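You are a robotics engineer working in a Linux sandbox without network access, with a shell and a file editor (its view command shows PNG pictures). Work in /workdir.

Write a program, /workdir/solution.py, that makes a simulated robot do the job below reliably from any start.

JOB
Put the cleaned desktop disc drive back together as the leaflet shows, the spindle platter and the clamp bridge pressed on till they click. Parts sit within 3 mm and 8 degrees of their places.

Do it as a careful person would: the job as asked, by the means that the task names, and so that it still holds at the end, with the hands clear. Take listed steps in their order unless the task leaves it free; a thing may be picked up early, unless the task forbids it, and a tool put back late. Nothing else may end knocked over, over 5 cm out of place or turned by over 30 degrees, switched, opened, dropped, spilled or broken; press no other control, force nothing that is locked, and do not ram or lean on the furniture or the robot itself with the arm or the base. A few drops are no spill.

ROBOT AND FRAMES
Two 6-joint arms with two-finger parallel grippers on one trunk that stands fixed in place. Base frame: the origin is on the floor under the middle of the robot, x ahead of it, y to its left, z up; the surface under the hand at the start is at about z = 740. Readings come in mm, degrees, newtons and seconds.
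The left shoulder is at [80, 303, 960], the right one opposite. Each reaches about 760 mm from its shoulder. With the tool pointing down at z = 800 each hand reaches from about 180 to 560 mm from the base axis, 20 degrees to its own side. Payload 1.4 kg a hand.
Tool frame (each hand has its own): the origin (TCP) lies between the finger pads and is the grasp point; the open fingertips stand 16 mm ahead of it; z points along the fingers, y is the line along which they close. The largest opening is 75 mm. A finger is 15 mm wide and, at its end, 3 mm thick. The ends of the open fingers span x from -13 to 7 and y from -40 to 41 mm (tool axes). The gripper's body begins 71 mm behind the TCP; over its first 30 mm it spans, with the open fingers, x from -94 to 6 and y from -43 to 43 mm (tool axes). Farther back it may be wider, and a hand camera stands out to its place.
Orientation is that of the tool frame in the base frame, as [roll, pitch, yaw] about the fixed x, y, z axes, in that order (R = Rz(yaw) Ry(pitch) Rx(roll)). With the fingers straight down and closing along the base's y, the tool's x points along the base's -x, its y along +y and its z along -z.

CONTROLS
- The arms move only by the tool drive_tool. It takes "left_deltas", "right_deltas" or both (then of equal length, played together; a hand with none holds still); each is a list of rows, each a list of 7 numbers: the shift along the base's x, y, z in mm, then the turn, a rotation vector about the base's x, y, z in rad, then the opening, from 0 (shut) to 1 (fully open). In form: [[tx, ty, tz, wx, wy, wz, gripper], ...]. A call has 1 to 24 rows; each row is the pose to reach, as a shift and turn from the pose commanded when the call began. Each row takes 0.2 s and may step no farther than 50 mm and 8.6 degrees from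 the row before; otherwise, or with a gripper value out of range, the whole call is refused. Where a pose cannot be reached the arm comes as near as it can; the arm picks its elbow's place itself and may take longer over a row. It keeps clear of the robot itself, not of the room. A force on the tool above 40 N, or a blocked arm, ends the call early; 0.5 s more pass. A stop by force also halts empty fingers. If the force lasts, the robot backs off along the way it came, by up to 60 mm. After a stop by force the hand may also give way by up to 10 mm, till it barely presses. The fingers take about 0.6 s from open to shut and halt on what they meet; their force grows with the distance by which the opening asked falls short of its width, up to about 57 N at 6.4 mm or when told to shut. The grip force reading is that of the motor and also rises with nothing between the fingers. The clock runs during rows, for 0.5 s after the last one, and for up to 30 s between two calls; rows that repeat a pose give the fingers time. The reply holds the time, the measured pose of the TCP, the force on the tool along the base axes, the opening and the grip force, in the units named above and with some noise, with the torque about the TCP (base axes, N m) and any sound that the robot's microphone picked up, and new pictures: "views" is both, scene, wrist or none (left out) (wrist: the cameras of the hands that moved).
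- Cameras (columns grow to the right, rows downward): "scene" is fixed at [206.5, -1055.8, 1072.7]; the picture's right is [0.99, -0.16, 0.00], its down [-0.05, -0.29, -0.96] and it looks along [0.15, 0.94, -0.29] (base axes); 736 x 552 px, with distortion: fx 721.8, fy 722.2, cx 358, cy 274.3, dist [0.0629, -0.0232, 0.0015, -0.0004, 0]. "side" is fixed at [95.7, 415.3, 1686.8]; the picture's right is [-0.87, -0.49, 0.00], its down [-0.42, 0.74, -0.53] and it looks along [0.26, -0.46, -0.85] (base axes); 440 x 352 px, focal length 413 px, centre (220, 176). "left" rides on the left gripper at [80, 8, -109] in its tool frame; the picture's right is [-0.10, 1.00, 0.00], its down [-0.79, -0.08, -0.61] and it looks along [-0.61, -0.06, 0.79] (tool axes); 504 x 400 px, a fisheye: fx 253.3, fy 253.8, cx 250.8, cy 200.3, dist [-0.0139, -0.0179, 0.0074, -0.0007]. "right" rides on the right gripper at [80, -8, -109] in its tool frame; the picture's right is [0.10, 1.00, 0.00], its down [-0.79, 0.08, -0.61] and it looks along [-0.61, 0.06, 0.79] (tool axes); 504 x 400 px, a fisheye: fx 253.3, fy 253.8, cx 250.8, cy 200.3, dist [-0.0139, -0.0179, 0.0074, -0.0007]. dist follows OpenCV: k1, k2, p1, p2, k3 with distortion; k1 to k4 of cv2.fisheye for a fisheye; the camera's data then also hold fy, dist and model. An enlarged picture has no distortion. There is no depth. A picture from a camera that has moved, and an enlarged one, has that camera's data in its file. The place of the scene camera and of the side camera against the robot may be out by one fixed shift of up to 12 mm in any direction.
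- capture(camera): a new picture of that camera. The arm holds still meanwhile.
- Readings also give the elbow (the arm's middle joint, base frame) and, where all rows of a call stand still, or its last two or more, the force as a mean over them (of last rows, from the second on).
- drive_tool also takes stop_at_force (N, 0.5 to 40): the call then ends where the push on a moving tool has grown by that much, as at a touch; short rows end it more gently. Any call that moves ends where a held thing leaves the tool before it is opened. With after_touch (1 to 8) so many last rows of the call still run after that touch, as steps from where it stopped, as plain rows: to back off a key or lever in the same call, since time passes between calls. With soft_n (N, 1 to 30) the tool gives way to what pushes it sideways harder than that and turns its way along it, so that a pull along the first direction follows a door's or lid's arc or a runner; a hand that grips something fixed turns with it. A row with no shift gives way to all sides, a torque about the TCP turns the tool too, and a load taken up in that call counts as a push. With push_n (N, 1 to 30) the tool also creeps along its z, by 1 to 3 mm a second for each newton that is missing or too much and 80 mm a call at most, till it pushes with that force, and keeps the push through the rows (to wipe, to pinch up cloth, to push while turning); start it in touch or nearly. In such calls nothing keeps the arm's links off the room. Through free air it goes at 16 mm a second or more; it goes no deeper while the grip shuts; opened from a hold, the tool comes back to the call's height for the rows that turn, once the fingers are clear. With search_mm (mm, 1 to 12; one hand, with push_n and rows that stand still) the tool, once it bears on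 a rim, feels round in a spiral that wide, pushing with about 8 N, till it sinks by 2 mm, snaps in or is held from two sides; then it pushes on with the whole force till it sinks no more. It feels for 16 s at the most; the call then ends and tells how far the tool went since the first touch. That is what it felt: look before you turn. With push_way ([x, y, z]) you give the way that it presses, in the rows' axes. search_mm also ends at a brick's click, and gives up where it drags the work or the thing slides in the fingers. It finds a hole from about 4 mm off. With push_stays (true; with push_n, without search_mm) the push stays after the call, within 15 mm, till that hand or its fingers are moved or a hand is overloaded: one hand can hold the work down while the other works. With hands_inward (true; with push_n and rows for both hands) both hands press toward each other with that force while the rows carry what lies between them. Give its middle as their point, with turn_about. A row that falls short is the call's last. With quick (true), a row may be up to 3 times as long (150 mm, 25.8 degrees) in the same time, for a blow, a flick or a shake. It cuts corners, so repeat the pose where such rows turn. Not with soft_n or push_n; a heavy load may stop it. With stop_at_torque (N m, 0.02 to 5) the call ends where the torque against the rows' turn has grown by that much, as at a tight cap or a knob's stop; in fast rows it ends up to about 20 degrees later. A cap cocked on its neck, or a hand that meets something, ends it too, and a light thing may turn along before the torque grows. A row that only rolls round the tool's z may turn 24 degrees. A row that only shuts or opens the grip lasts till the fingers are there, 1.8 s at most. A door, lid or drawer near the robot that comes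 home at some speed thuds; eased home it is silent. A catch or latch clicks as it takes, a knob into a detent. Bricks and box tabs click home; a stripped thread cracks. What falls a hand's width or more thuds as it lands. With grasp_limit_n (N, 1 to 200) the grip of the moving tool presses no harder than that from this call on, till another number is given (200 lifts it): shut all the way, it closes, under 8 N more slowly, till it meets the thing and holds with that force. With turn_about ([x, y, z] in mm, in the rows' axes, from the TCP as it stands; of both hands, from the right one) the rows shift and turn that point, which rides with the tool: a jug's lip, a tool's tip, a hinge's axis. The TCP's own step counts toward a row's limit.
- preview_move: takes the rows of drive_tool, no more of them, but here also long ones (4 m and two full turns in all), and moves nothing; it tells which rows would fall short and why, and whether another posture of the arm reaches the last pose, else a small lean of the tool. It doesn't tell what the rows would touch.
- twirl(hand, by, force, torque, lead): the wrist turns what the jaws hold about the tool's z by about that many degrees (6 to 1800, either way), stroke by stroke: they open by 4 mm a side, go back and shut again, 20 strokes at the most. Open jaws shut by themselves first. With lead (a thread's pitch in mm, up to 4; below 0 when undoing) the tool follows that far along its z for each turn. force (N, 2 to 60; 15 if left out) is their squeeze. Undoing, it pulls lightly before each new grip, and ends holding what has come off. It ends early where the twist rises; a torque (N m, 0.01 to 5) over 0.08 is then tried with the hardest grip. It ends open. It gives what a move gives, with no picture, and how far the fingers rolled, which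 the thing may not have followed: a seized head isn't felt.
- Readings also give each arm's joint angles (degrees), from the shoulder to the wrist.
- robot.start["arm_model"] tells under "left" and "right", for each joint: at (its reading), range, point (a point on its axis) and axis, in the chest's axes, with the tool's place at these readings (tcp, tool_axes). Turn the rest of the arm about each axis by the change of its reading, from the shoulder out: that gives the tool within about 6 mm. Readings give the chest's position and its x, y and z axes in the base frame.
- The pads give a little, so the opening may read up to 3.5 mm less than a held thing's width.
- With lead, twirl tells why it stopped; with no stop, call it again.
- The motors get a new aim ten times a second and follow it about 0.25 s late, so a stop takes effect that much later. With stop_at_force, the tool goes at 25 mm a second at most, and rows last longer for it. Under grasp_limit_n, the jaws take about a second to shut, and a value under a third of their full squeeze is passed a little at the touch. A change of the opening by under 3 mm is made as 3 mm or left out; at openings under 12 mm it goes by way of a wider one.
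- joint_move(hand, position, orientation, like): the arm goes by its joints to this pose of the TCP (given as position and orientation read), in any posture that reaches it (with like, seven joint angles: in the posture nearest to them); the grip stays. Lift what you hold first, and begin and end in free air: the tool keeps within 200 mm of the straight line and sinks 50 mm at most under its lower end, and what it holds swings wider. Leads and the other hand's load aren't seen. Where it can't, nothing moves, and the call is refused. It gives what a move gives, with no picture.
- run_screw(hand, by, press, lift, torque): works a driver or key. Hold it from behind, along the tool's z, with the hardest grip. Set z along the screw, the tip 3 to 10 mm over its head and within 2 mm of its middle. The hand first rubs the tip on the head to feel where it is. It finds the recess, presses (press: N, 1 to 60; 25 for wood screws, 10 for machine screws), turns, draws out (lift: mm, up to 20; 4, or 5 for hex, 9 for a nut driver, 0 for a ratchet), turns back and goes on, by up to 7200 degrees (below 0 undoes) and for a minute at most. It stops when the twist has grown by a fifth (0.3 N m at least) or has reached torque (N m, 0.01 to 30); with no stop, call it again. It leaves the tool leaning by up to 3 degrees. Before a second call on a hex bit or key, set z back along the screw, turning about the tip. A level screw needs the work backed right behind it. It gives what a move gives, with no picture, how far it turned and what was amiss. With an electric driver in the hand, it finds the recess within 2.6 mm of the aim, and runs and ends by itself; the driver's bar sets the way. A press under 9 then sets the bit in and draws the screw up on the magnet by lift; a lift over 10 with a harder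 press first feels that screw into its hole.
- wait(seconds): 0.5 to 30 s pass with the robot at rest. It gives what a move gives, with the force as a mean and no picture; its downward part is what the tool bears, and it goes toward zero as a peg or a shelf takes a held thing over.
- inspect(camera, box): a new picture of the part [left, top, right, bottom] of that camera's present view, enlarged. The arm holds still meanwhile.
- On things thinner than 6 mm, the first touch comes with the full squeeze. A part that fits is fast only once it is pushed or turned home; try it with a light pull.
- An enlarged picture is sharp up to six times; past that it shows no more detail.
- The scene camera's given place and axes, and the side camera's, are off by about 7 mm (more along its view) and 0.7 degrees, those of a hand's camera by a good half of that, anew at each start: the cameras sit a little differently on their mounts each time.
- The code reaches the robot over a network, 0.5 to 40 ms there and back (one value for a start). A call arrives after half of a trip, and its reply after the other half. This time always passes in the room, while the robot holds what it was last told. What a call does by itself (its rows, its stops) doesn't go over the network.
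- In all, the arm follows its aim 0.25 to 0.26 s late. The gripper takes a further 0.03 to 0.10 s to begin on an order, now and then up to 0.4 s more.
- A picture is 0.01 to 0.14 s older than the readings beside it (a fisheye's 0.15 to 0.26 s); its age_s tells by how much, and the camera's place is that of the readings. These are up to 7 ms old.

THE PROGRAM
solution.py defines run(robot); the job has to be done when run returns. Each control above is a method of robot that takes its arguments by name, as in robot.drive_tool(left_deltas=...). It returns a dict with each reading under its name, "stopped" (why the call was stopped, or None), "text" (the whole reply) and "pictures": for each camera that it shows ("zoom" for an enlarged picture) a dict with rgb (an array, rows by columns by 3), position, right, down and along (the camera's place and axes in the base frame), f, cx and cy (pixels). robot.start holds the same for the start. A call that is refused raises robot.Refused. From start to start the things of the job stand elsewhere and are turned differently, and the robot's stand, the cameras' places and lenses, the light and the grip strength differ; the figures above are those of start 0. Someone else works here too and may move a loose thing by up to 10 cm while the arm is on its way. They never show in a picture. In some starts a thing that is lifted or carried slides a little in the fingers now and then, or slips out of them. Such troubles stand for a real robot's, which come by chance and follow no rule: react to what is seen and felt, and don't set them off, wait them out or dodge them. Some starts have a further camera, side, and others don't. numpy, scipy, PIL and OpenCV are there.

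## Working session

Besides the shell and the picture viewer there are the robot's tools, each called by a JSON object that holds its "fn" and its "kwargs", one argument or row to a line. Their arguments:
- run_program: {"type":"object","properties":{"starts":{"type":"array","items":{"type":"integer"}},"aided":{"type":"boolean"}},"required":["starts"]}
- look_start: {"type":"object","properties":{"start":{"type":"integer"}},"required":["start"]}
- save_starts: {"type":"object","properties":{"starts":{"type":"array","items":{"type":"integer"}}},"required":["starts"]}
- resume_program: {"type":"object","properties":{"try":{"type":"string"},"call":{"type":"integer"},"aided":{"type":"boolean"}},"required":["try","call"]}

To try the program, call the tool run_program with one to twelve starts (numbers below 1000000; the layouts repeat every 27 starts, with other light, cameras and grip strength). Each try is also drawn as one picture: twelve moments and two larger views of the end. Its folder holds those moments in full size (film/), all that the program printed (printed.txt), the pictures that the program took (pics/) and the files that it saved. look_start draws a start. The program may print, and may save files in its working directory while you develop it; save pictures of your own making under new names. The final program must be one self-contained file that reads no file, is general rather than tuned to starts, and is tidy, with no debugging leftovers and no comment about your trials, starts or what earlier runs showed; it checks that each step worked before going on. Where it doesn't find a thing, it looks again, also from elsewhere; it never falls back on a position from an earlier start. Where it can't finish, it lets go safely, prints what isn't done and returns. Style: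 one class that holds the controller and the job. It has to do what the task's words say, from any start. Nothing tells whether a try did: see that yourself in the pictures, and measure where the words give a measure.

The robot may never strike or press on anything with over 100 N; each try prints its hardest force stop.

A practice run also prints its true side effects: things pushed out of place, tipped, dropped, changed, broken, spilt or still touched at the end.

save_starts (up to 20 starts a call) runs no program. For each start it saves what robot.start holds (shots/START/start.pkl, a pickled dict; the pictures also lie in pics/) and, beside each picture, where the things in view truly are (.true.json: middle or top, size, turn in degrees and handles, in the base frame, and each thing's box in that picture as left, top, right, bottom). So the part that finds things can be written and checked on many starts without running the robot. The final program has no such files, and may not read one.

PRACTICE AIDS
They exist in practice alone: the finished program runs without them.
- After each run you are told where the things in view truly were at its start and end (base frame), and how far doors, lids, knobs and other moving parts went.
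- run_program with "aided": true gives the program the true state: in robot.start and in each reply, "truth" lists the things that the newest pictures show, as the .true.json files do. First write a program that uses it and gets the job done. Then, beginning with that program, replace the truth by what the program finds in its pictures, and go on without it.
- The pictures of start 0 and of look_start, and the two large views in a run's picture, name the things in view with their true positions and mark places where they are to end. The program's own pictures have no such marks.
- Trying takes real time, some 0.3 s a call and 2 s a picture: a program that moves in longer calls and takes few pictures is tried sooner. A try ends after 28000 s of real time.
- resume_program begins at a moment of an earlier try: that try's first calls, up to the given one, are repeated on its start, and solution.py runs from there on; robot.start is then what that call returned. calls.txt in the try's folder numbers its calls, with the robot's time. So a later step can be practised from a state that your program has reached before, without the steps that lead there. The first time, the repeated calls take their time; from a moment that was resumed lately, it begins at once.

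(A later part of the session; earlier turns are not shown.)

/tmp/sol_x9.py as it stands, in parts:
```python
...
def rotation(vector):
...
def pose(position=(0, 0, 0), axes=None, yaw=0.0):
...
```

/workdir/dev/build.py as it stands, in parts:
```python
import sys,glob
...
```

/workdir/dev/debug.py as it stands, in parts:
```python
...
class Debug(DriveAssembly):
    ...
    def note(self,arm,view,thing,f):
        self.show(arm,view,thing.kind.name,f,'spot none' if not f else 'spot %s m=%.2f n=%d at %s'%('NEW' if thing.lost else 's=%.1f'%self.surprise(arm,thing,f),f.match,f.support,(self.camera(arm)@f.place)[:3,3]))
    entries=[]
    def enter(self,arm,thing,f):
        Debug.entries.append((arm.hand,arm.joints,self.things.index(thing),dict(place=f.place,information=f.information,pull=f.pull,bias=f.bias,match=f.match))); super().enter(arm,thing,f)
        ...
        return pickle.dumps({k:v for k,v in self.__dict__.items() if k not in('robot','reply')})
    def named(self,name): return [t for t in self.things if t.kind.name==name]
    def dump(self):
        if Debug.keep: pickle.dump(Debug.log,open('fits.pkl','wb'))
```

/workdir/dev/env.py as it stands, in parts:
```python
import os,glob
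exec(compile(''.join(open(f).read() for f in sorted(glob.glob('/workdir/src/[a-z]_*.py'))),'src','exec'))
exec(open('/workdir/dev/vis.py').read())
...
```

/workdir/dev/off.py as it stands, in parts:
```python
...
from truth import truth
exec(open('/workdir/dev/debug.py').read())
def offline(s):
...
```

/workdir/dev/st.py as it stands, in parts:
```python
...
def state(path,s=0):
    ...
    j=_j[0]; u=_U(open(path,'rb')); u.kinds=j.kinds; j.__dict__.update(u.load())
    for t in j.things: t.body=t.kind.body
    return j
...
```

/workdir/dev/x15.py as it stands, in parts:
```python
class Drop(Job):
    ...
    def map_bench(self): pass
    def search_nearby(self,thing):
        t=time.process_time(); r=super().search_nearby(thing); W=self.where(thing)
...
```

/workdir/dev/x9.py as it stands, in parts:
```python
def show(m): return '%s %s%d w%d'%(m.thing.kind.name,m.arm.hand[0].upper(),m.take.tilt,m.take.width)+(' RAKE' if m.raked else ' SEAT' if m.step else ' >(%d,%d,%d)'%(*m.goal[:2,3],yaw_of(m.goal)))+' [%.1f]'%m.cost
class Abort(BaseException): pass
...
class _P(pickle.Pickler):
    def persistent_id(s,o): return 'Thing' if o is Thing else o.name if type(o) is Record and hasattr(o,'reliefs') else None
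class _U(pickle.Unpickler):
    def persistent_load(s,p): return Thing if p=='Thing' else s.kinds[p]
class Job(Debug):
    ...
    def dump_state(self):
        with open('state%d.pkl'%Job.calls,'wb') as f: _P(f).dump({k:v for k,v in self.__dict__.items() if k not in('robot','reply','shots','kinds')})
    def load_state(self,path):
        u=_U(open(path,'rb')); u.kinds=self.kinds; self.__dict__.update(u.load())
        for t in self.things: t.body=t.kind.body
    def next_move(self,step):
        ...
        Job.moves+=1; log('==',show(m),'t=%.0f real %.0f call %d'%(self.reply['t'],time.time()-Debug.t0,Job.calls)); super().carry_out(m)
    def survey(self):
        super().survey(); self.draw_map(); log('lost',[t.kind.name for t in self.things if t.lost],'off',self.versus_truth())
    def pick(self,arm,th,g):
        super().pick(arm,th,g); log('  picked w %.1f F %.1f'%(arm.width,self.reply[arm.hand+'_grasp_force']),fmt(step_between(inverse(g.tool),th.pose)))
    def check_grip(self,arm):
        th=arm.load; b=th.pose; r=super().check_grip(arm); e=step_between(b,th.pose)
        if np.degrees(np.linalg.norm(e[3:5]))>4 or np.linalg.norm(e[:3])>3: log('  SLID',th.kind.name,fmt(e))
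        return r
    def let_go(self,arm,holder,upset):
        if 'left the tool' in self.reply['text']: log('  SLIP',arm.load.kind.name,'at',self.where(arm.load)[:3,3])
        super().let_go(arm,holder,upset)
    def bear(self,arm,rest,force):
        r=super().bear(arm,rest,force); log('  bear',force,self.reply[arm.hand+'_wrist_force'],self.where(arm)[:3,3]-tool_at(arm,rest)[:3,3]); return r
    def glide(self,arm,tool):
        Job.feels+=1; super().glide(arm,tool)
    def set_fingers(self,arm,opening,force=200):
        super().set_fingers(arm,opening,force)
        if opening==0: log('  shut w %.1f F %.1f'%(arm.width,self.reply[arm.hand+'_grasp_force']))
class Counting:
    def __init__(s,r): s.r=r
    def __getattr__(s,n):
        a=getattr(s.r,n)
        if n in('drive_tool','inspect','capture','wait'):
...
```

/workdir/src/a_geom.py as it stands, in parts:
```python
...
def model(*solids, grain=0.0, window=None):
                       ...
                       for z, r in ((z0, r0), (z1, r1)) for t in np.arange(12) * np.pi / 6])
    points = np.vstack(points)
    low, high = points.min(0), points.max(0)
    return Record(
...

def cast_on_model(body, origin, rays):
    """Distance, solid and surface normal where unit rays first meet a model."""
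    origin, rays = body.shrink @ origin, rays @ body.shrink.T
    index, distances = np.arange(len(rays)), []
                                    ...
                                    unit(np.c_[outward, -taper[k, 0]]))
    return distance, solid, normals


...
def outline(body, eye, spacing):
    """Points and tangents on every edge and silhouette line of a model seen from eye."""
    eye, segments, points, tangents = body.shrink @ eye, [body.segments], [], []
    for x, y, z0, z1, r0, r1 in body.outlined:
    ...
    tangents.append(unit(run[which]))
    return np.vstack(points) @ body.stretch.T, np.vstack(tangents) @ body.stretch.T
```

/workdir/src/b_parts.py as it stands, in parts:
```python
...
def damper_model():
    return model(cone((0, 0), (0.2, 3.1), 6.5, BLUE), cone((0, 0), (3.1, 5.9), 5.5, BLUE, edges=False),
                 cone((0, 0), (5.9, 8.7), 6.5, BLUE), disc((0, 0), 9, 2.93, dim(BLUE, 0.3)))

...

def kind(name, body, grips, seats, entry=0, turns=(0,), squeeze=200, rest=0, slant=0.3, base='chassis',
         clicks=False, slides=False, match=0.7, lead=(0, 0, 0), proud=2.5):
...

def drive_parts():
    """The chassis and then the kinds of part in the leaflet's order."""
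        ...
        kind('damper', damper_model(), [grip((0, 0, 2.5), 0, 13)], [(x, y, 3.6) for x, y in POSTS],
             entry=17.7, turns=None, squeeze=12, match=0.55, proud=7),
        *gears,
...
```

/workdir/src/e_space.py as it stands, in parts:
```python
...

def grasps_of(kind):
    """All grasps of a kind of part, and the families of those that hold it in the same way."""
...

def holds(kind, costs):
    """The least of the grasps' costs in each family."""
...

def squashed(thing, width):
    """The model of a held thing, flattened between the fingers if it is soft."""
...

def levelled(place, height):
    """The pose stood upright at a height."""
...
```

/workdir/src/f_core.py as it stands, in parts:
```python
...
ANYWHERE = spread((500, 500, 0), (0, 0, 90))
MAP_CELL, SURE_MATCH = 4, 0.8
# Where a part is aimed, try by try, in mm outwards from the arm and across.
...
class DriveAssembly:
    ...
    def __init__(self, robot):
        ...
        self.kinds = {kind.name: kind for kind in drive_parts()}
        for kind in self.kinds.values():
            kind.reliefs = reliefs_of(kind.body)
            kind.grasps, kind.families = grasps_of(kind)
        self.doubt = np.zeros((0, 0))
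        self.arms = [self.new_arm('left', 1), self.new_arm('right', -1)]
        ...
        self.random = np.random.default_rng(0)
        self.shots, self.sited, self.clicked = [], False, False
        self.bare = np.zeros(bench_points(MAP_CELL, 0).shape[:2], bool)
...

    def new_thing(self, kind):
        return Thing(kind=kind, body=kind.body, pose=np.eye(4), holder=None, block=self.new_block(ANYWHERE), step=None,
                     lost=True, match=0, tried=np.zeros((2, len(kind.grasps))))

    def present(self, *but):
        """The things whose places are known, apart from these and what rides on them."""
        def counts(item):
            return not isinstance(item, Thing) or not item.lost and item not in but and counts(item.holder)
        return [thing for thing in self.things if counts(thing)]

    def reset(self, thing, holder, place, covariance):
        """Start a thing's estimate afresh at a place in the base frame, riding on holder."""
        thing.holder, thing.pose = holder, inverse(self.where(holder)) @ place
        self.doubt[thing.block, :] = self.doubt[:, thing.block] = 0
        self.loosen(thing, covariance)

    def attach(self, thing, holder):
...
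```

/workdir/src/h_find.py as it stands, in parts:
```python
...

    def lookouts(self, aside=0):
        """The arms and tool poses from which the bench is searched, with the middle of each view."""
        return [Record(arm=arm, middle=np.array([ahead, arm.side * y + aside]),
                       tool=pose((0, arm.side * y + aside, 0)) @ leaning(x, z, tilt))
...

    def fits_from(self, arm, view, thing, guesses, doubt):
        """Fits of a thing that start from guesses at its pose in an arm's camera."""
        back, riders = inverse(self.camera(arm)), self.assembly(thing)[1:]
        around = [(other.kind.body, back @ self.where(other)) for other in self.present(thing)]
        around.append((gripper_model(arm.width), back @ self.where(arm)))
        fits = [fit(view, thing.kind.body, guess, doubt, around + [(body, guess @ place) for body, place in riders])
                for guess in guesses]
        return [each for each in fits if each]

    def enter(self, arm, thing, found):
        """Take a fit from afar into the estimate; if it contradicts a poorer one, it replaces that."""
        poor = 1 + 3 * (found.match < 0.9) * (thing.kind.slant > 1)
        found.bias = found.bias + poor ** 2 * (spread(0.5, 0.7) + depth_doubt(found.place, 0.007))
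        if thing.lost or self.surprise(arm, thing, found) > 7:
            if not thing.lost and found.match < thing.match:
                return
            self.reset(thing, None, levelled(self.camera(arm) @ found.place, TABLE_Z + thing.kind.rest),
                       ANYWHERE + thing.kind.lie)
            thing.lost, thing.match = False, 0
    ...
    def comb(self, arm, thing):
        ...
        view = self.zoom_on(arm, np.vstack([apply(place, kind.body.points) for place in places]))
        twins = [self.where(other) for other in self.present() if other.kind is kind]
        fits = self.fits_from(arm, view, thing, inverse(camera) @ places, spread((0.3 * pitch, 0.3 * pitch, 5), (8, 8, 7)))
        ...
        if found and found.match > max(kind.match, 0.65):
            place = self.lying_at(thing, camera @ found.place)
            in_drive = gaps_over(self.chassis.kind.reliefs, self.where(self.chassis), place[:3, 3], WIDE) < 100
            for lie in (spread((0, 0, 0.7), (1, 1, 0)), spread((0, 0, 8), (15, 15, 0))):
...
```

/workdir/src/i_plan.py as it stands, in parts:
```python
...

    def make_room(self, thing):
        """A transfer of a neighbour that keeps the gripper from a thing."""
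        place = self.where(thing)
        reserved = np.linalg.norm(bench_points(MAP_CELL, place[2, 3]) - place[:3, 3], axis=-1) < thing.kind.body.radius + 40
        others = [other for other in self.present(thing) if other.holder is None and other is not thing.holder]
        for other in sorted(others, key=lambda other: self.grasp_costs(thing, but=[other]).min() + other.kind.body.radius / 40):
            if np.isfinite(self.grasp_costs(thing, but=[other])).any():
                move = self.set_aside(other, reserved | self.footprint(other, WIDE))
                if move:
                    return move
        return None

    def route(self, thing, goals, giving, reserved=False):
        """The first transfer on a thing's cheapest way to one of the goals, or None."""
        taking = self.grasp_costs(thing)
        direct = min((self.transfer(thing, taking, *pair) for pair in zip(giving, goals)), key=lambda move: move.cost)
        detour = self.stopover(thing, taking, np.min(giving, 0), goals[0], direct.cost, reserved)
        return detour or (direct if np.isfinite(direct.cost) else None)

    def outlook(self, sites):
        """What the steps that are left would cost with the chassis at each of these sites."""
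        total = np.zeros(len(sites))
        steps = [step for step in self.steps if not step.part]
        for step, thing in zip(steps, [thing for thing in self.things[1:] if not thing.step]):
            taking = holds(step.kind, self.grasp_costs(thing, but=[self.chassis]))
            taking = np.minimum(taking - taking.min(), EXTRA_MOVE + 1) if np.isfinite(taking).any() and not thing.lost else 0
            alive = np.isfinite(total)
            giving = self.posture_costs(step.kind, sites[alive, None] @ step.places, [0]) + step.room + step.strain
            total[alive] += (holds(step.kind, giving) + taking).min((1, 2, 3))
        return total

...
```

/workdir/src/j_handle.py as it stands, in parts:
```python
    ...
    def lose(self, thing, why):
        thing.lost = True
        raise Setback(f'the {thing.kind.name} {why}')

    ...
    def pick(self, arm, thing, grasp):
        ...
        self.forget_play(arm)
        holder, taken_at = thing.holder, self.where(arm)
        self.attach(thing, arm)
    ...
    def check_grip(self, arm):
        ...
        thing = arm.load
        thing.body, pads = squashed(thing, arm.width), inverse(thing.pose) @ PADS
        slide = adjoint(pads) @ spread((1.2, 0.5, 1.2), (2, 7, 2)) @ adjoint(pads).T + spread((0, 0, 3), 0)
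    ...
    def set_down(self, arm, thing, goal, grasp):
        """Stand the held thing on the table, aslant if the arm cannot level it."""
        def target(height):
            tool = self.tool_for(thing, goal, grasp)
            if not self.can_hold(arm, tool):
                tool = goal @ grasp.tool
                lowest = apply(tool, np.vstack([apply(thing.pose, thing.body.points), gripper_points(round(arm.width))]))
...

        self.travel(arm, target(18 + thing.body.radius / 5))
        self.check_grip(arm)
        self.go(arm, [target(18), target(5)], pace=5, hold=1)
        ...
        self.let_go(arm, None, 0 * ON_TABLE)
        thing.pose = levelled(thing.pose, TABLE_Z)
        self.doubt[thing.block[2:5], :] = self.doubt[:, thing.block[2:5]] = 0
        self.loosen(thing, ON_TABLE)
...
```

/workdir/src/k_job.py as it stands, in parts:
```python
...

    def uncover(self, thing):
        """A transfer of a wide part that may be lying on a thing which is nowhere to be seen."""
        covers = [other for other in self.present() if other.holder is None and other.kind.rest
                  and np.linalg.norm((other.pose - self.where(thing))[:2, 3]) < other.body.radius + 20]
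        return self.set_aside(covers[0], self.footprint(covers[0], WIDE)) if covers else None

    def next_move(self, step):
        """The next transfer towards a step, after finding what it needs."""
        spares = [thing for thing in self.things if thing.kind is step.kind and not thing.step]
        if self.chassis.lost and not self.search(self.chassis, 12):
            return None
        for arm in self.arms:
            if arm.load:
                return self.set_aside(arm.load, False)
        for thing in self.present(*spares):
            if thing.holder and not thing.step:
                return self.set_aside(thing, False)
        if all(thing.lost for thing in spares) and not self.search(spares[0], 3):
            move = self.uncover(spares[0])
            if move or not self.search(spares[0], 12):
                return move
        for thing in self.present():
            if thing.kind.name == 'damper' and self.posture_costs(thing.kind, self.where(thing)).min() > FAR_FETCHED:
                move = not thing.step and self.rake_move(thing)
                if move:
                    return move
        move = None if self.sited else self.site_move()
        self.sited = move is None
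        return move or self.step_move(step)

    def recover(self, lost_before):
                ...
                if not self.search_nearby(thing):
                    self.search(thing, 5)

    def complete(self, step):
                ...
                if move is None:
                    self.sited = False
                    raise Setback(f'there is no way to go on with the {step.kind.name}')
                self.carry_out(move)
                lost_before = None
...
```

View /workdir/view/a.png

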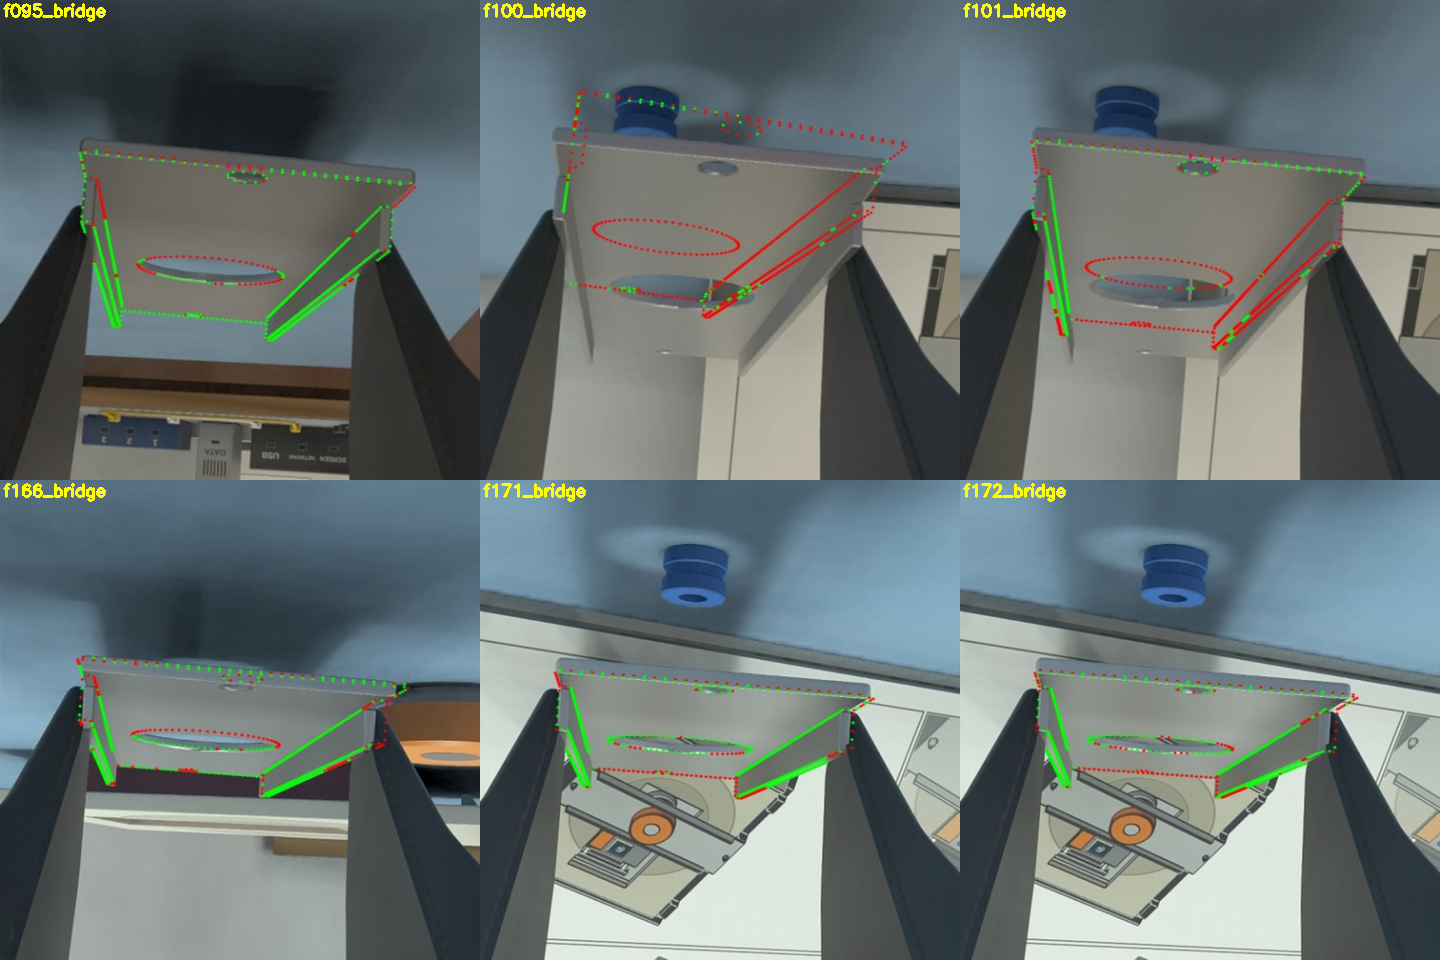

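```bash
cd /workdir && cat dev/sub.py && cat > /tmp/e1.py <<'E'
exec(open('/workdir/dev/sub.py').read())
import re
def rep(f,a,b):
    p='/workdir/src/'+f+'.py'; s=open(p).read(); assert s.count(a)==1,(f,a,s.count(a)); open(p,'w').write(s.replace(a,b))
def between(f,a,b,new):
    p='/workdir/src/'+f+'.py'; s=open(p).read(); i=s.index(a); k=s.index(b,i) if b else len(s); open(p,'w').write(s[:i]+new+s[k:])
# affine warps
between('a_geom','    points = np.vstack(points)\n    low, high','def cast_on_model','''    return warped(Record(
        normals=normals, offsets=(normals * a).sum(-1), shapes=shapes, points=np.vstack(points), warp=np.eye(4),
        colours=np.array([s.colour for s in blocks + cones], float), outlined=shapes[[s.edges for s in cones]],
        segments=corners[[s.edges for s in blocks]][:, BLOCK_EDGES].reshape(-1, 2, 3),
        grain=grain, window=window, vagueness=0.04 + 0.04 * grain), np.eye(4))


def warped(body, warp, **changes):
    """A model moved or squashed by an affine map."""
    points, warp = apply(warp, body.points), warp @ body.warp
    low, high = points.min(0), points.max(0)
    changes.update(warp=warp, unwarp=np.linalg.inv(warp), points=points, low=low, high=high, centre=(low + high) / 2,
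                   radius=np.linalg.norm(points - (low + high) / 2, axis=1).max())
    return Record(**{**vars(body), **changes})


''')
rep('a_geom','origin, rays = body.shrink @ origin, rays @ body.shrink.T','origin, rays = apply(body.unwarp, origin), rays @ body.unwarp[:3, :3].T')
rep('a_geom','    return distance, solid, normals\n','    return distance, solid, normals @ body.warp[:3, :3].T\n')
rep('a_geom','= body.shrink @ eye,','= apply(body.unwarp, eye),')
rep('a_geom','return np.vstack(points) @ body.stretch.T, np.vstack(tangents) @ body.stretch.T','return apply(body.warp, np.vstack(points)), np.vstack(tangents) @ body.warp[:3, :3].T')
between('e_space','def squashed','def levelled','''def squashed(thing, share):
    """The model of a held thing, flattened between the fingers to a share of its width if it is soft."""
    body, across = thing.kind.body, np.r_[thing.pose[1, :3], 0]
    warp = np.eye(4) - np.clip(1.03 - 1.07 * share, 0, 0.3) * np.outer(across, across)
    return warped(body, warp, vagueness=0.3) if thing.kind.soft else body


''')
rep('j_handle','squashed(thing, arm.width)','squashed(thing, arm.width / arm.hold.width)')
rep('b_parts',"cone((0, 0), (5.9, 8.7), 6.5, BLUE), disc((0, 0), 9, 2.93, dim(BLUE, 0.3)))","cone((0, 0), (5.9, 8.7), 6.5, BLUE), *(disc((0, 0), z, 2.93, dim(BLUE, 0.3)) for z in (0, 9)))")
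between('b_parts','def kind(','def drive_parts','''def kind(name, body, grips, seats=(), entry=0, turns=(0,), squeeze=200, rest=0, slant=0.3, base='chassis',
         clicks=False, slides=False, match=0.7, lead=(0, 0, 0), proud=2.5, fallen=None):
    """A kind of part.

    seats: its places on the base part; entry: the height over a seat at which it is still free;
    turns: the yaws at which it looks the same, None if round; rest: the height of its pad, if any;
    slant: how far from level it may lie; squeeze: the force in N that it is gripped with, at most;
    match: the least share of its edges that a picture must show; lead: its offset on the way in;
    proud: how high over its seat it may stay until it is let go; slides: nothing holds it to its place;
    fallen: the kind that it becomes when it lies on its side.
    """
    reliefs = reliefs_of(body)
    grasps, families = grasps_of(grips, reliefs, 180 if turns else 12)
    return Record(name=name, body=body, reliefs=reliefs, grasps=grasps, families=families,
                  seats=[pose(seat) for seat in seats], entry=entry, turns=turns, squeeze=squeeze, soft=squeeze < 20,
                  rest=rest, slant=slant, base=base, clicks=clicks, slides=slides, match=match, proud=proud,
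                  lead=np.array(lead, float), lie=spread((0, 0, 5 if rest else 0.3), (slant, slant, 0)), fallen=fallen)


''')
rep('b_parts',"    return [\n        kind('chassis', chassis_model(), walls, []),","""    on_side = kind('damper', warped(damper_model(), pose((0, 4.45, 6.5), rotation([np.pi / 2, 0, 0]))),
                   [grip((0, 0, 2.5), 0, 13), grip((0, 0, 3.5), 90, 9, cost=1.0)], turns=(0, 180), squeeze=12, match=0.55)
    return [
        kind('chassis', chassis_model(), walls),""")
rep('b_parts',"squeeze=12, match=0.55, proud=7)","squeeze=12, match=0.55, proud=7, fallen=on_side)")
between('e_space','def grasps_of','def holds','''def grasps_of(grips, reliefs, pitch):
    """All grasps of a part, one for each pitch degrees of yaw, and the families that hold it in the same way."""
    grasps, families = [], {}
    for number, grip in enumerate(grips):
        opening = min(75.0, grip.width + 2 * FINGER_GAP)
        points = np.vstack([gripper_points(opening), gripper_points(grip.width + 4)[:60]])
        for tilt, turn in itertools.product(TILTS, range(0, 360, pitch)):
            tool = tool_for_grip(grip, grip.across + 90 + turn, tilt)
            if gaps_over(reliefs, np.eye(4), apply(tool, gripper_points(opening)), TIGHT).min() > 0:
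                families.setdefault((number, tilt, turn * (pitch == 180)), []).append(len(grasps))
                closing = np.r_[tool[:3, 1], 0, 0, 0]
                grasps.append(Record(
                    tool=tool, points=apply(tool, points), tilt=tilt, width=grip.width, opening=opening,
                    level=grip.point[2], lever=np.hypot(*grip.point[:2]), cost=grip.cost + ((tilt - 5) / 35) ** 2,
                    upset=spread(0.5, (1, 1, 2)) + 2 * np.outer(closing, closing)))
    return grasps, [np.array(family) for family in families.values()]


''')
rep('f_core','''        for kind in self.kinds.values():
            kind.reliefs = reliefs_of(kind.body)
            kind.grasps, kind.families = grasps_of(kind)
''','')
between('f_core','    def new_thing','    def present','''    def new_thing(self, kind):
        thing = Thing(kind=None, pose=np.eye(4), holder=None, block=self.new_block(ANYWHERE), step=None,
                      lost=True, match=0, touched=False)
        self.recast(thing, kind)
        return thing

    def recast(self, thing, kind):
        """Take a thing to be of this kind from now on, upright or fallen."""
        if thing.kind is not kind:
            thing.kind, thing.body, thing.tried = kind, kind.body, np.zeros((2, len(kind.grasps)))

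    def forget(self, thing):
        self.recast(thing, self.kinds[thing.kind.name])
        thing.lost = True

''')
rep('f_core','self.shots, self.sited, self.clicked = [], False, False','self.shots, self.asides, self.sited, self.clicked = [], itertools.cycle((0, -70, 60)), False, False')
rep('j_handle','        thing.lost = True\n        raise','        self.forget(thing)\n        raise')
rep('j_handle','holder, taken_at = thing.holder, self.where(arm)','holder, taken_at, thing.touched = thing.holder, self.where(arm), True')
# finding
between('h_find','    def fits_from','    def enter','''    def fits_from(self, arm, view, thing, guesses, doubt):
        """Fits of a thing, upright or else fallen, from guesses at its pose in an arm's camera."""
        def fit_from(kind, guess, doubt):
            riders = [(body, guess @ place) for body, place in self.assembly(thing)[1:]]
            found = fit(view, kind.body, guess, doubt, around + riders)
            whole = found and expected_edges(view, kind.body, found.place, riders, margin=1000).weight.sum()
            return [Record(**vars(found), kind=kind)] if found and found.support > LEAST_SHOWN * whole else []

        back = inverse(self.camera(arm))
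        around = [(other.kind.body, back @ self.where(other)) for other in self.present(thing)]
        around.append((gripper_model(arm.width), back @ self.where(arm)))
        fits = [each for guess in guesses for each in fit_from(thing.kind, guess, doubt)]
        if thing.kind.fallen and thing.lost and thing.touched and all(each.match < SURE_MATCH for each in fits):
            fits += [each for guess in guesses for yaw in range(0, 180, 30)
                     for each in fit_from(thing.kind.fallen, guess @ pose(yaw=yaw), doubt + spread(0, (0, 0, 9)))]
        return fits

''')
rep('h_find','''                return
            self.reset(thing, None, levelled''','''                return
            self.recast(thing, found.kind)
            self.reset(thing, None, levelled''')
between('h_find','    def survey','    def search_nearby','''    def survey(self):
        """Look over the whole bench afresh with both hands, and once more from other places if a part is missing."""
        for thing in self.things[1:]:
            if thing.holder is None:
                self.forget(thing)
        for again in (False, True):
            for lookout in self.lookouts():
                if not again or any(thing.lost for thing in self.things):
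                    self.scan(lookout, self.kinds.values())
                    self.look_at_fingers(lookout.arm)
        self.map_bench()

    def search(self, thing):
        """Look over the bench for a lost thing, from its last place outwards; tells whether it was found."""
        last = self.where(thing)[:2, 3]
        for lookout in sorted(self.lookouts(), key=lambda lookout: np.linalg.norm((lookout.middle - last) * [1, 0.5])):
            if thing.lost:
                self.scan(lookout, [thing.kind])
        self.map_bench()
        return not thing.lost

''')
rep('h_find','''    def lookouts(self, aside=0):
        """The arms and tool poses from which the bench is searched, with the middle of each view."""
''','''    def lookouts(self):
        """The arms and tool poses from which the bench is searched next, with the middle of each view."""
        aside = next(self.asides)
''')
rep('h_find','if other.kind is kind]','if other.kind.name == kind.name]')
rep('h_find','''            place = self.lying_at(thing, camera @ found.place)
''','''            self.recast(thing, found.kind)
            place = self.lying_at(thing, camera @ found.place)
''')
rep('f_core','MAP_CELL, SURE_MATCH = 4, 0.8','MAP_CELL, SURE_MATCH, LEAST_SHOWN = 4, 0.8, 0.4')
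# planning
between('i_plan','    def make_room','    def route','''    def make_room(self, thing):
        """A transfer of a neighbour that may be keeping the gripper from a thing, or None."""
        def distance(points):
            return np.linalg.norm(points[..., :2] - self.where(thing)[:2, 3], axis=-1) - thing.kind.body.radius

        def promise(other):
            freed = np.where(blocked, self.grasp_costs(thing, but=[other]), np.inf)
            return freed.min() + other.kind.body.radius / 40, distance(other.pose[:3, 3]) - other.kind.body.radius

        blocked, reserved = np.isinf(self.grasp_costs(thing)), distance(bench_points(MAP_CELL, 0)) < 120
        others = [other for other in self.present(thing) if other.holder is None and other is not thing.holder
                  and (self.footprint(other, TIGHT) & reserved).any()]
        return next(filter(None, (self.set_aside(other, reserved) for other in sorted(others, key=promise))), None)

    def righting_move(self, thing):
        """The next transfer towards standing a fallen thing up, by a wide swing of the tool about its closing line."""
        tilts = np.array([grasp.tilt if grasp.width > 12 else np.nan for grasp in thing.kind.grasps])
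        early, late = (np.where([fitting] * 2, 0, np.inf) for fitting in (tilts < 0, tilts > 45))
        taking = self.grasp_costs(thing)
        if np.isinf(taking + early).all():
            return self.stopover(thing, taking, early, self.where(thing))
        moves = []
        for place in self.free_places(thing)[:150]:
            costs = (taking + early)[:, :, None] + (self.grasp_costs(thing, place) + late)[:, None, :]
            arm, take, give = np.unravel_index(costs.argmin(), costs.shape)
            moves.append(Record(thing=thing, arm=self.arms[arm], take=thing.kind.grasps[take], goal=place,
                                give=thing.kind.grasps[give], cost=costs.min(), step=None, raked=None))
        return min((move for move in moves if np.isfinite(move.cost)), key=lambda move: move.cost, default=None)

''')
between('k_job','    def uncover','        move = None if self.sited','''    def uncover(self, thing):
        """A transfer of a wide part that may be lying on a thing which is nowhere to be seen, or None."""
        covers = [other for other in self.present() if other.kind.rest and not other.touched]
        if not covers:
            return None
        cover = max(covers, key=lambda other: other.kind.slant)
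        thing.pose = cover.pose
        return self.set_aside(cover, self.footprint(cover, WIDE)) or self.make_room(cover)

    def next_move(self, step):
        """The next transfer towards a step, after finding what it needs."""
        spares = [thing for thing in self.things if thing.kind.name == step.kind.name and not thing.step]
        if self.chassis.lost and not self.search(self.chassis):
            return None
        for arm in self.arms:
            if arm.load:
                return self.set_aside(arm.load, False)
        for thing in self.present(*spares):
            if thing.holder and not thing.step:
                return self.set_aside(thing, False)
        if all(thing.lost for thing in spares) and not self.search(spares[0]):
            return self.uncover(spares[0])
        for thing in self.present():
            if thing.kind.soft and not thing.step:
                far = self.posture_costs(thing.kind, self.where(thing)).min() > FAR_FETCHED
                move = far and self.rake_move(thing)
                if move or not thing.kind.seats:
                    return move or self.righting_move(thing) or self.make_room(thing)
''')
rep('k_job','self.search(thing, 5)','self.search(thing)')
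rep('k_job','''                    self.sited = False
''','''                    self.sited = False
                    self.survey()
''')
rep('j_handle','''"""Stand the held thing on the table, aslant if the arm cannot level it."""''','''"""Stand the held thing on the table, aslant if it is to be righted or the arm cannot level it."""''')
rep('j_handle','''            if not self.can_hold(arm, tool):
                tool = goal''','''            if righting or not self.can_hold(arm, tool):
                tool = goal''')
rep('j_handle','''        self.travel(arm, target(18 + thing.body.radius / 5))
''','''        righting = grasp.tilt != arm.hold.tilt
        self.travel(arm, target(18 + thing.body.radius / 5))
''')
rep('j_handle','''        thing.pose = levelled(thing.pose, TABLE_Z)
''','''        thing.pose = levelled(thing.pose @ pose(UP * thing.body.centre), TABLE_Z)
        if righting:
            self.recast(thing, self.kinds[thing.kind.name])
''')
E
python3 /tmp/e1.py && cp /tmp/e1.py dev/edit_example.py && head -5 /tmp/e1.py | tail -4 > /dev/null; cat > dev/ed.py <<'E'
def rep(f,a,b):
    p='/workdir/src/'+f+'.py'; s=open(p).read(); assert s.count(a)==1,(f,a,s.count(a)); open(p,'w').write(s.replace(a,b))
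def between(f,a,b,new):
    p='/workdir/src/'+f+'.py'; s=open(p).read(); i=s.index(a); k=s.index(b,i) if b else len(s); open(p,'w').write(s[:i]+new+s[k:])
E
grep -n "stretch\|shrink\|\.grips" src/*.py dev/debug.py dev/x9.py dev/p2.py dev/lay.py dev/vis.py; cat dev/x15.py
```

```text
def _p(p): return '/workdir/'+(p if '/' in p else 'src/'+p+'.py')
def sub(p,a,b,n=1):
    p=_p(p); s=open(p).read(); assert a in s,(p,a); open(p,'w').write(s.replace(a,b,n))
def cut(p,a,b,new):
    p=_p(p); s=open(p).read(); i=s.index(a); k=s.index(b,i) if b else len(s); open(p,'w').write(s[:i]+new+s[k:])
src/d_arm.py:14:# An arm is never stretched beyond a reserve of its reach; near that it is slow to come to rest.
class Drop(Job):
    dropped=set()
    def insert(self,arm,thing,step,turn,grasp):
        key=id(step)
        if key not in Drop.dropped:
            Drop.dropped.add(key); rng=np.random.default_rng(len(Drop.dropped)+int(self.robot.start['left_position'][0]*10))
            goal=self.where(step.base)@step.seat@turn
            to=self.where(thing)[:3,3]-goal[:3,3]; to[2]=0
            d=unit(to)*rng.uniform(5,60)
            self.travel(arm,shifted(self.tool_for(thing,goal,grasp),UP*(step.kind.entry+20+thing.body.radius/5)+d))
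            log('  DROP',thing.kind.name,self.where(thing)[:3,3])
            w=arm.width; self.let_go(arm,None,SLID); thing.pose=shifted(thing.pose,np.r_[rng.normal(0,12,2),0])
            self.lose(thing,'was dropped')
        super().insert(arm,thing,step,turn,grasp)
    def survey(self):
        self.from_truth(); self.bare[:]=True
        for arm in self.arms: self.look_at_fingers(arm)
    def map_bench(self): pass
    def search_nearby(self,thing):
        t=time.process_time(); r=super().search_nearby(thing); W=self.where(thing)
        say(' nearby',thing.kind.name,r,W[:3,3],'tilt %.0f'%tilt_of(W),'in' if thing.holder else '','cpu %.0f'%(time.process_time()-t))
        log([ (t['name'],t['centre'],t['tilt']) for t in self.robot.capture(camera='scene')['truth'] if NAMES.get(t['name'])==thing.kind.name])
        return r
STATES=False
Job.most=40
def print(*a):
    if str(a[0]).startswith(('Setback','Not fit','The drive')) and 'was dropped' not in a[0]:
        say('f%03d'%Debug.count,str(a[0])[:110])
        Job.setbacks+=1
        if Job.setbacks>6 or 'does not go in' in a[0]: raise Abort()
    else: log(*a)
def run(robot):
    j=Drop(Counting(robot))
    try: j.build()
    except Abort: pass
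    finally: say('moves',Job.moves,'plunges',Job.feels,'real %.0f cpu %.0f'%(time.time()-Debug.t0,time.process_time()))
```

```bash
cd /workdir && export OMP_NUM_THREADS=1 OPENBLAS_NUM_THREADS=1 && cat > /tmp/e2.py <<'E'
exec(open('/workdir/dev/ed.py').read())
rep('h_find','''        if thing.kind.fallen and thing.lost and thing.touched and all(each.match < SURE_MATCH for each in fits):
            fits += [each for guess in guesses for yaw in range(0, 180, 30)
                     for each in fit_from(thing.kind.fallen, guess @ pose(yaw=yaw), doubt + spread(0, (0, 0, 9)))]
''','''        if thing.kind.fallen and thing.lost and all(each.match < SURE_MATCH for each in fits):
            fits += [each for guess in guesses for yaw in range(0, 180, 30)
                     for each in fit_from(thing.kind.fallen, guess @ pose(yaw=yaw), doubt + spread(0, (0, 0, 9)))
                     if each.match > SURE_MATCH]
''')
rep('k_job','''                if move or not thing.kind.seats:
''','''                if move or thing.kind is not self.kinds[thing.kind.name]:
''')
E
python3 /tmp/e2.py
python3 - <<'E'
import re
for f in ('dev/x9.py','dev/st.py'):
    s=open('/workdir/'+f).read()
    s=s.replace("else o.name if type(o) is Record and hasattr(o,'reliefs') else None","else o.name+'*'*(o.soft and not o.seats) if type(o) is Record and hasattr(o,'reliefs') else None")
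    s=s.replace("else s.kinds[p]","else s.kinds[p[:-1]].fallen if p[-1]=='*' else s.kinds[p]")
    s=s.replace("for t in self.things: t.body=t.kind.body","for t in self.things: t.body=t.kind.body; t.__dict__.setdefault('touched',False)")
    s=s.replace("for t in j.things: t.body=t.kind.body","for t in j.things: t.body=t.kind.body; t.__dict__.setdefault('touched',False)")
    s=s.replace("'shots','kinds')","'shots','kinds','asides')")
    s=s.replace("def show(m): return '%s %s%d w%d'%(m.thing.kind.name,","def show(m): return '%s %s%d w%d'%(m.thing.kind.name+'*'*(m.thing.kind.soft and not m.thing.kind.seats)+('/%d'%m.give.tilt)*(m.give.tilt!=m.take.tilt),")
    open('/workdir/'+f,'w').write(s)
s=open('/workdir/dev/debug.py').read()
s=s.replace("'spot %s m=%.2f n=%d at %s'%('NEW' if thing.lost else 's=%.1f'%self.surprise(arm,thing,f),","'spot %s m=%.2f n=%d at %s'%('NEW'+'*'*(f.kind is not thing.kind) if thing.lost else 's=%.1f'%self.surprise(arm,thing,f),")
open('/workdir/dev/debug.py','w').write(s)
E
cat > dev/x20.py <<'E'
class Topple(Job):
    def survey(self):
        if self.shots or not self.chassis.lost: return super().survey()
        self.from_truth(); self.bare[:]=True; self.bare[:12]=False; self.bare[:,:40]=False;self.bare[:,-40:]=False
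        for arm in self.arms: self.look_at_fingers(arm)
    def map_bench(self): pass
    def topple(self,thing):
        tilts=np.array([g.tilt for g in thing.kind.grasps]); early,late=(np.where([f]*2,0,np.inf) for f in (tilts<0,tilts>52))
        for _ in range(2):
            taking=self.grasp_costs(thing)
            if np.isinf(taking+early).all(): self.carry_out(self.stopover(thing,taking,early,self.where(thing)))
        best=None
        for place in self.free_places(thing)[:60]:
            c=(taking+early)[:,:,None]+(self.grasp_costs(thing,place)+late+self.random.uniform(0,5,late.shape))[:,None,:]
            a,t,g=np.unravel_index(c.argmin(),c.shape)
            if best is None or c.min()<best[0]: best=(c.min(),self.arms[a],thing.kind.grasps[t],thing.kind.grasps[g],place)
        _,arm,take,give,place=best
        self.call_on(arm); self.pick(arm,thing,take)
        self.travel(arm,shifted(place@give.tool,UP*20)); self.go(arm,[shifted(place@give.tool,UP*7)],pace=5)
        self.let_go(arm,None,SLID); self.rise(arm,40); before=[t for t in self.things if t.lost]; self.forget(thing)
        self.recover(before)
        say(' toppled:',thing.lost,'fallen' if not thing.kind.seats else 'upright',self.where(thing)[:3,3],'%.0f'%yaw_of(self.where(thing)),'f%d'%Debug.count)
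    def build(self):
        self.survey()
        ds=sorted(self.present(),key=lambda t:(not t.kind.soft,self.grasp_costs(t).min()))[:3]
        for thing in ds:
            try:
                self.topple(thing)
                for _ in range(4):
                    if thing.kind.seats and not thing.lost: break
                    before=[t for t in self.things if t.lost and t is not thing]
                    try:
                        m=self.righting_move(thing); say('  ',show(m) if m else None); self.carry_out(m)
                    except Setback as s:
                        say('   f%d'%Debug.count,s); self.recover(before)
            except Setback as s: say('f%d'%Debug.count,s); self.recover([])
STATES=False
def run(robot):
    j=Topple(Counting(robot))
    try: j.build()
    except Abort: pass
    finally: say('moves',Job.moves,'real %.0f cpu %.0f'%(time.time()-Debug.t0,time.process_time()))
E
cat > /tmp/a.py <<'E'
exec(open('/workdir/dev/st.py').read())
j=state('/workdir/runs/046_start117/state383.pkl')
k=j.kinds['damper'].fallen
print(len(k.grasps),sorted({(g.width,g.tilt) for g in k.grasps}),k.body.low,k.body.high)
t=[t for t in j.things if t.kind.soft and not t.step][0]; j.recast(t,k)
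for yaw in range(0,180,15):
    t.pose=pose((711,-104,740),yaw=yaw); t0=time.time()
    m=j.righting_move(t); print(yaw,j.grasp_costs(t).min(1),show(m),'%.1f'%(time.time()-t0))
for yaw in range(0,180,30):
    t.pose=pose((420,-200,740),yaw=yaw); t0=time.time()
    m=j.righting_move(t); print(yaw,j.grasp_costs(t).min(1),show(m),'%.1f'%(time.time()-t0))
E
timeout 300 python3 /tmp/a.py 2>&1 | cut -c1-270 | head -50; python3 dev/build.py debug x9 x20
```

```text
Traceback (most recent call last):
  File "/tmp/a.py", line 2, in <module>
    j=state('/workdir/runs/046_start117/state383.pkl')
  File "<string>", line 10, in state
FileNotFoundError: [Errno 2] No such file or directory: '/workdir/runs/046_start117/state383.pkl'
2208 lines
```

```bash
cd /workdir && export OMP_NUM_THREADS=1 OPENBLAS_NUM_THREADS=1 && ls runs/046_start117/*.pkl | xargs -n1 basename | tr '\n' ' '; sed -i 's/state383/state312/' /tmp/a.py; timeout 300 python3 /tmp/a.py 2>&1 | cut -c1-270 | head -50; sed -n 312,322p runs/046_start117/calls.txt | cut -c1-150
```

```text
state101.pkl state119.pkl state136.pkl state153.pkl state186.pkl state222.pkl state257.pkl state277.pkl state312.pkl state357.pkl state390.pkl state430.pkl state477.pkl state518.pkl 40 [(9, -10), (9, 0), (9, 10), (9, 20), (9, 28), (9, 35), (9, 41), (9, 46), (9, 50), (9, 53), (13, -10), (13, 0), (13, 10), (13, 20), (13, 28), (13, 35), (13, 41), (13, 46), (13, 50), (13, 53)] [-6.5  -4.57  0.  ] [ 6.5   4.47 13.  ]
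0 [ inf 3.35] damper* R53 w9 >(470,-154,0) [8.0] 0.2
15 [ inf 1.55] damper* R53 w9 >(452,-132,20) [6.3] 0.2
30 [ inf 1.79] damper* R53 w9 >(488,-176,-19) [6.7] 0.2
45 [ inf 8.87] damper* R53 w9 >(560,-352,0) [13.9] 0.2
60 [inf inf] None 0.0
75 [inf inf] None 0.0
90 [ inf 2.86] damper* R53 w13 >(434,-154,100) [6.9] 0.2
105 [ inf 1.05] damper* R53 w13 >(434,-396,59) [5.5] 0.2
120 [ inf 1.29] damper* R53 w13 >(452,-154,100) [5.7] 0.2
135 [inf 8.4] damper* R53 w13 >(434,-154,100) [12.5] 0.2
150 [inf inf] None 0.0
165 [inf inf] None 0.0
0 [inf 0.6] damper* R20 w9 >(398,-176,40) [3.6] 0.2
30 [ inf 0.62] damper* R20 w9 >(380,-198,-19) [3.6] 0.2
60 [ inf 2.58] damper* R46 w9 >(398,-154,20) [6.4] 0.2
90 [inf 0.9] damper* R20 w13 >(416,-220,119) [3.2] 0.2
120 [ inf 0.26] damper* R28 w13 >(434,-154,119) [2.8] 0.2
150 [inf inf] None 0.0
312 304.1 s inspect
313 308.4 s drive_tool
314 308.4 s inspect
315 309.8 s drive_tool
316 309.8 s inspect
317 310.8 s drive_tool
318 311.9 s drive_tool
319 312.8 s drive_tool
320 314.7 s drive_tool
321 314.7 s inspect
322 318.0 s drive_tool
```

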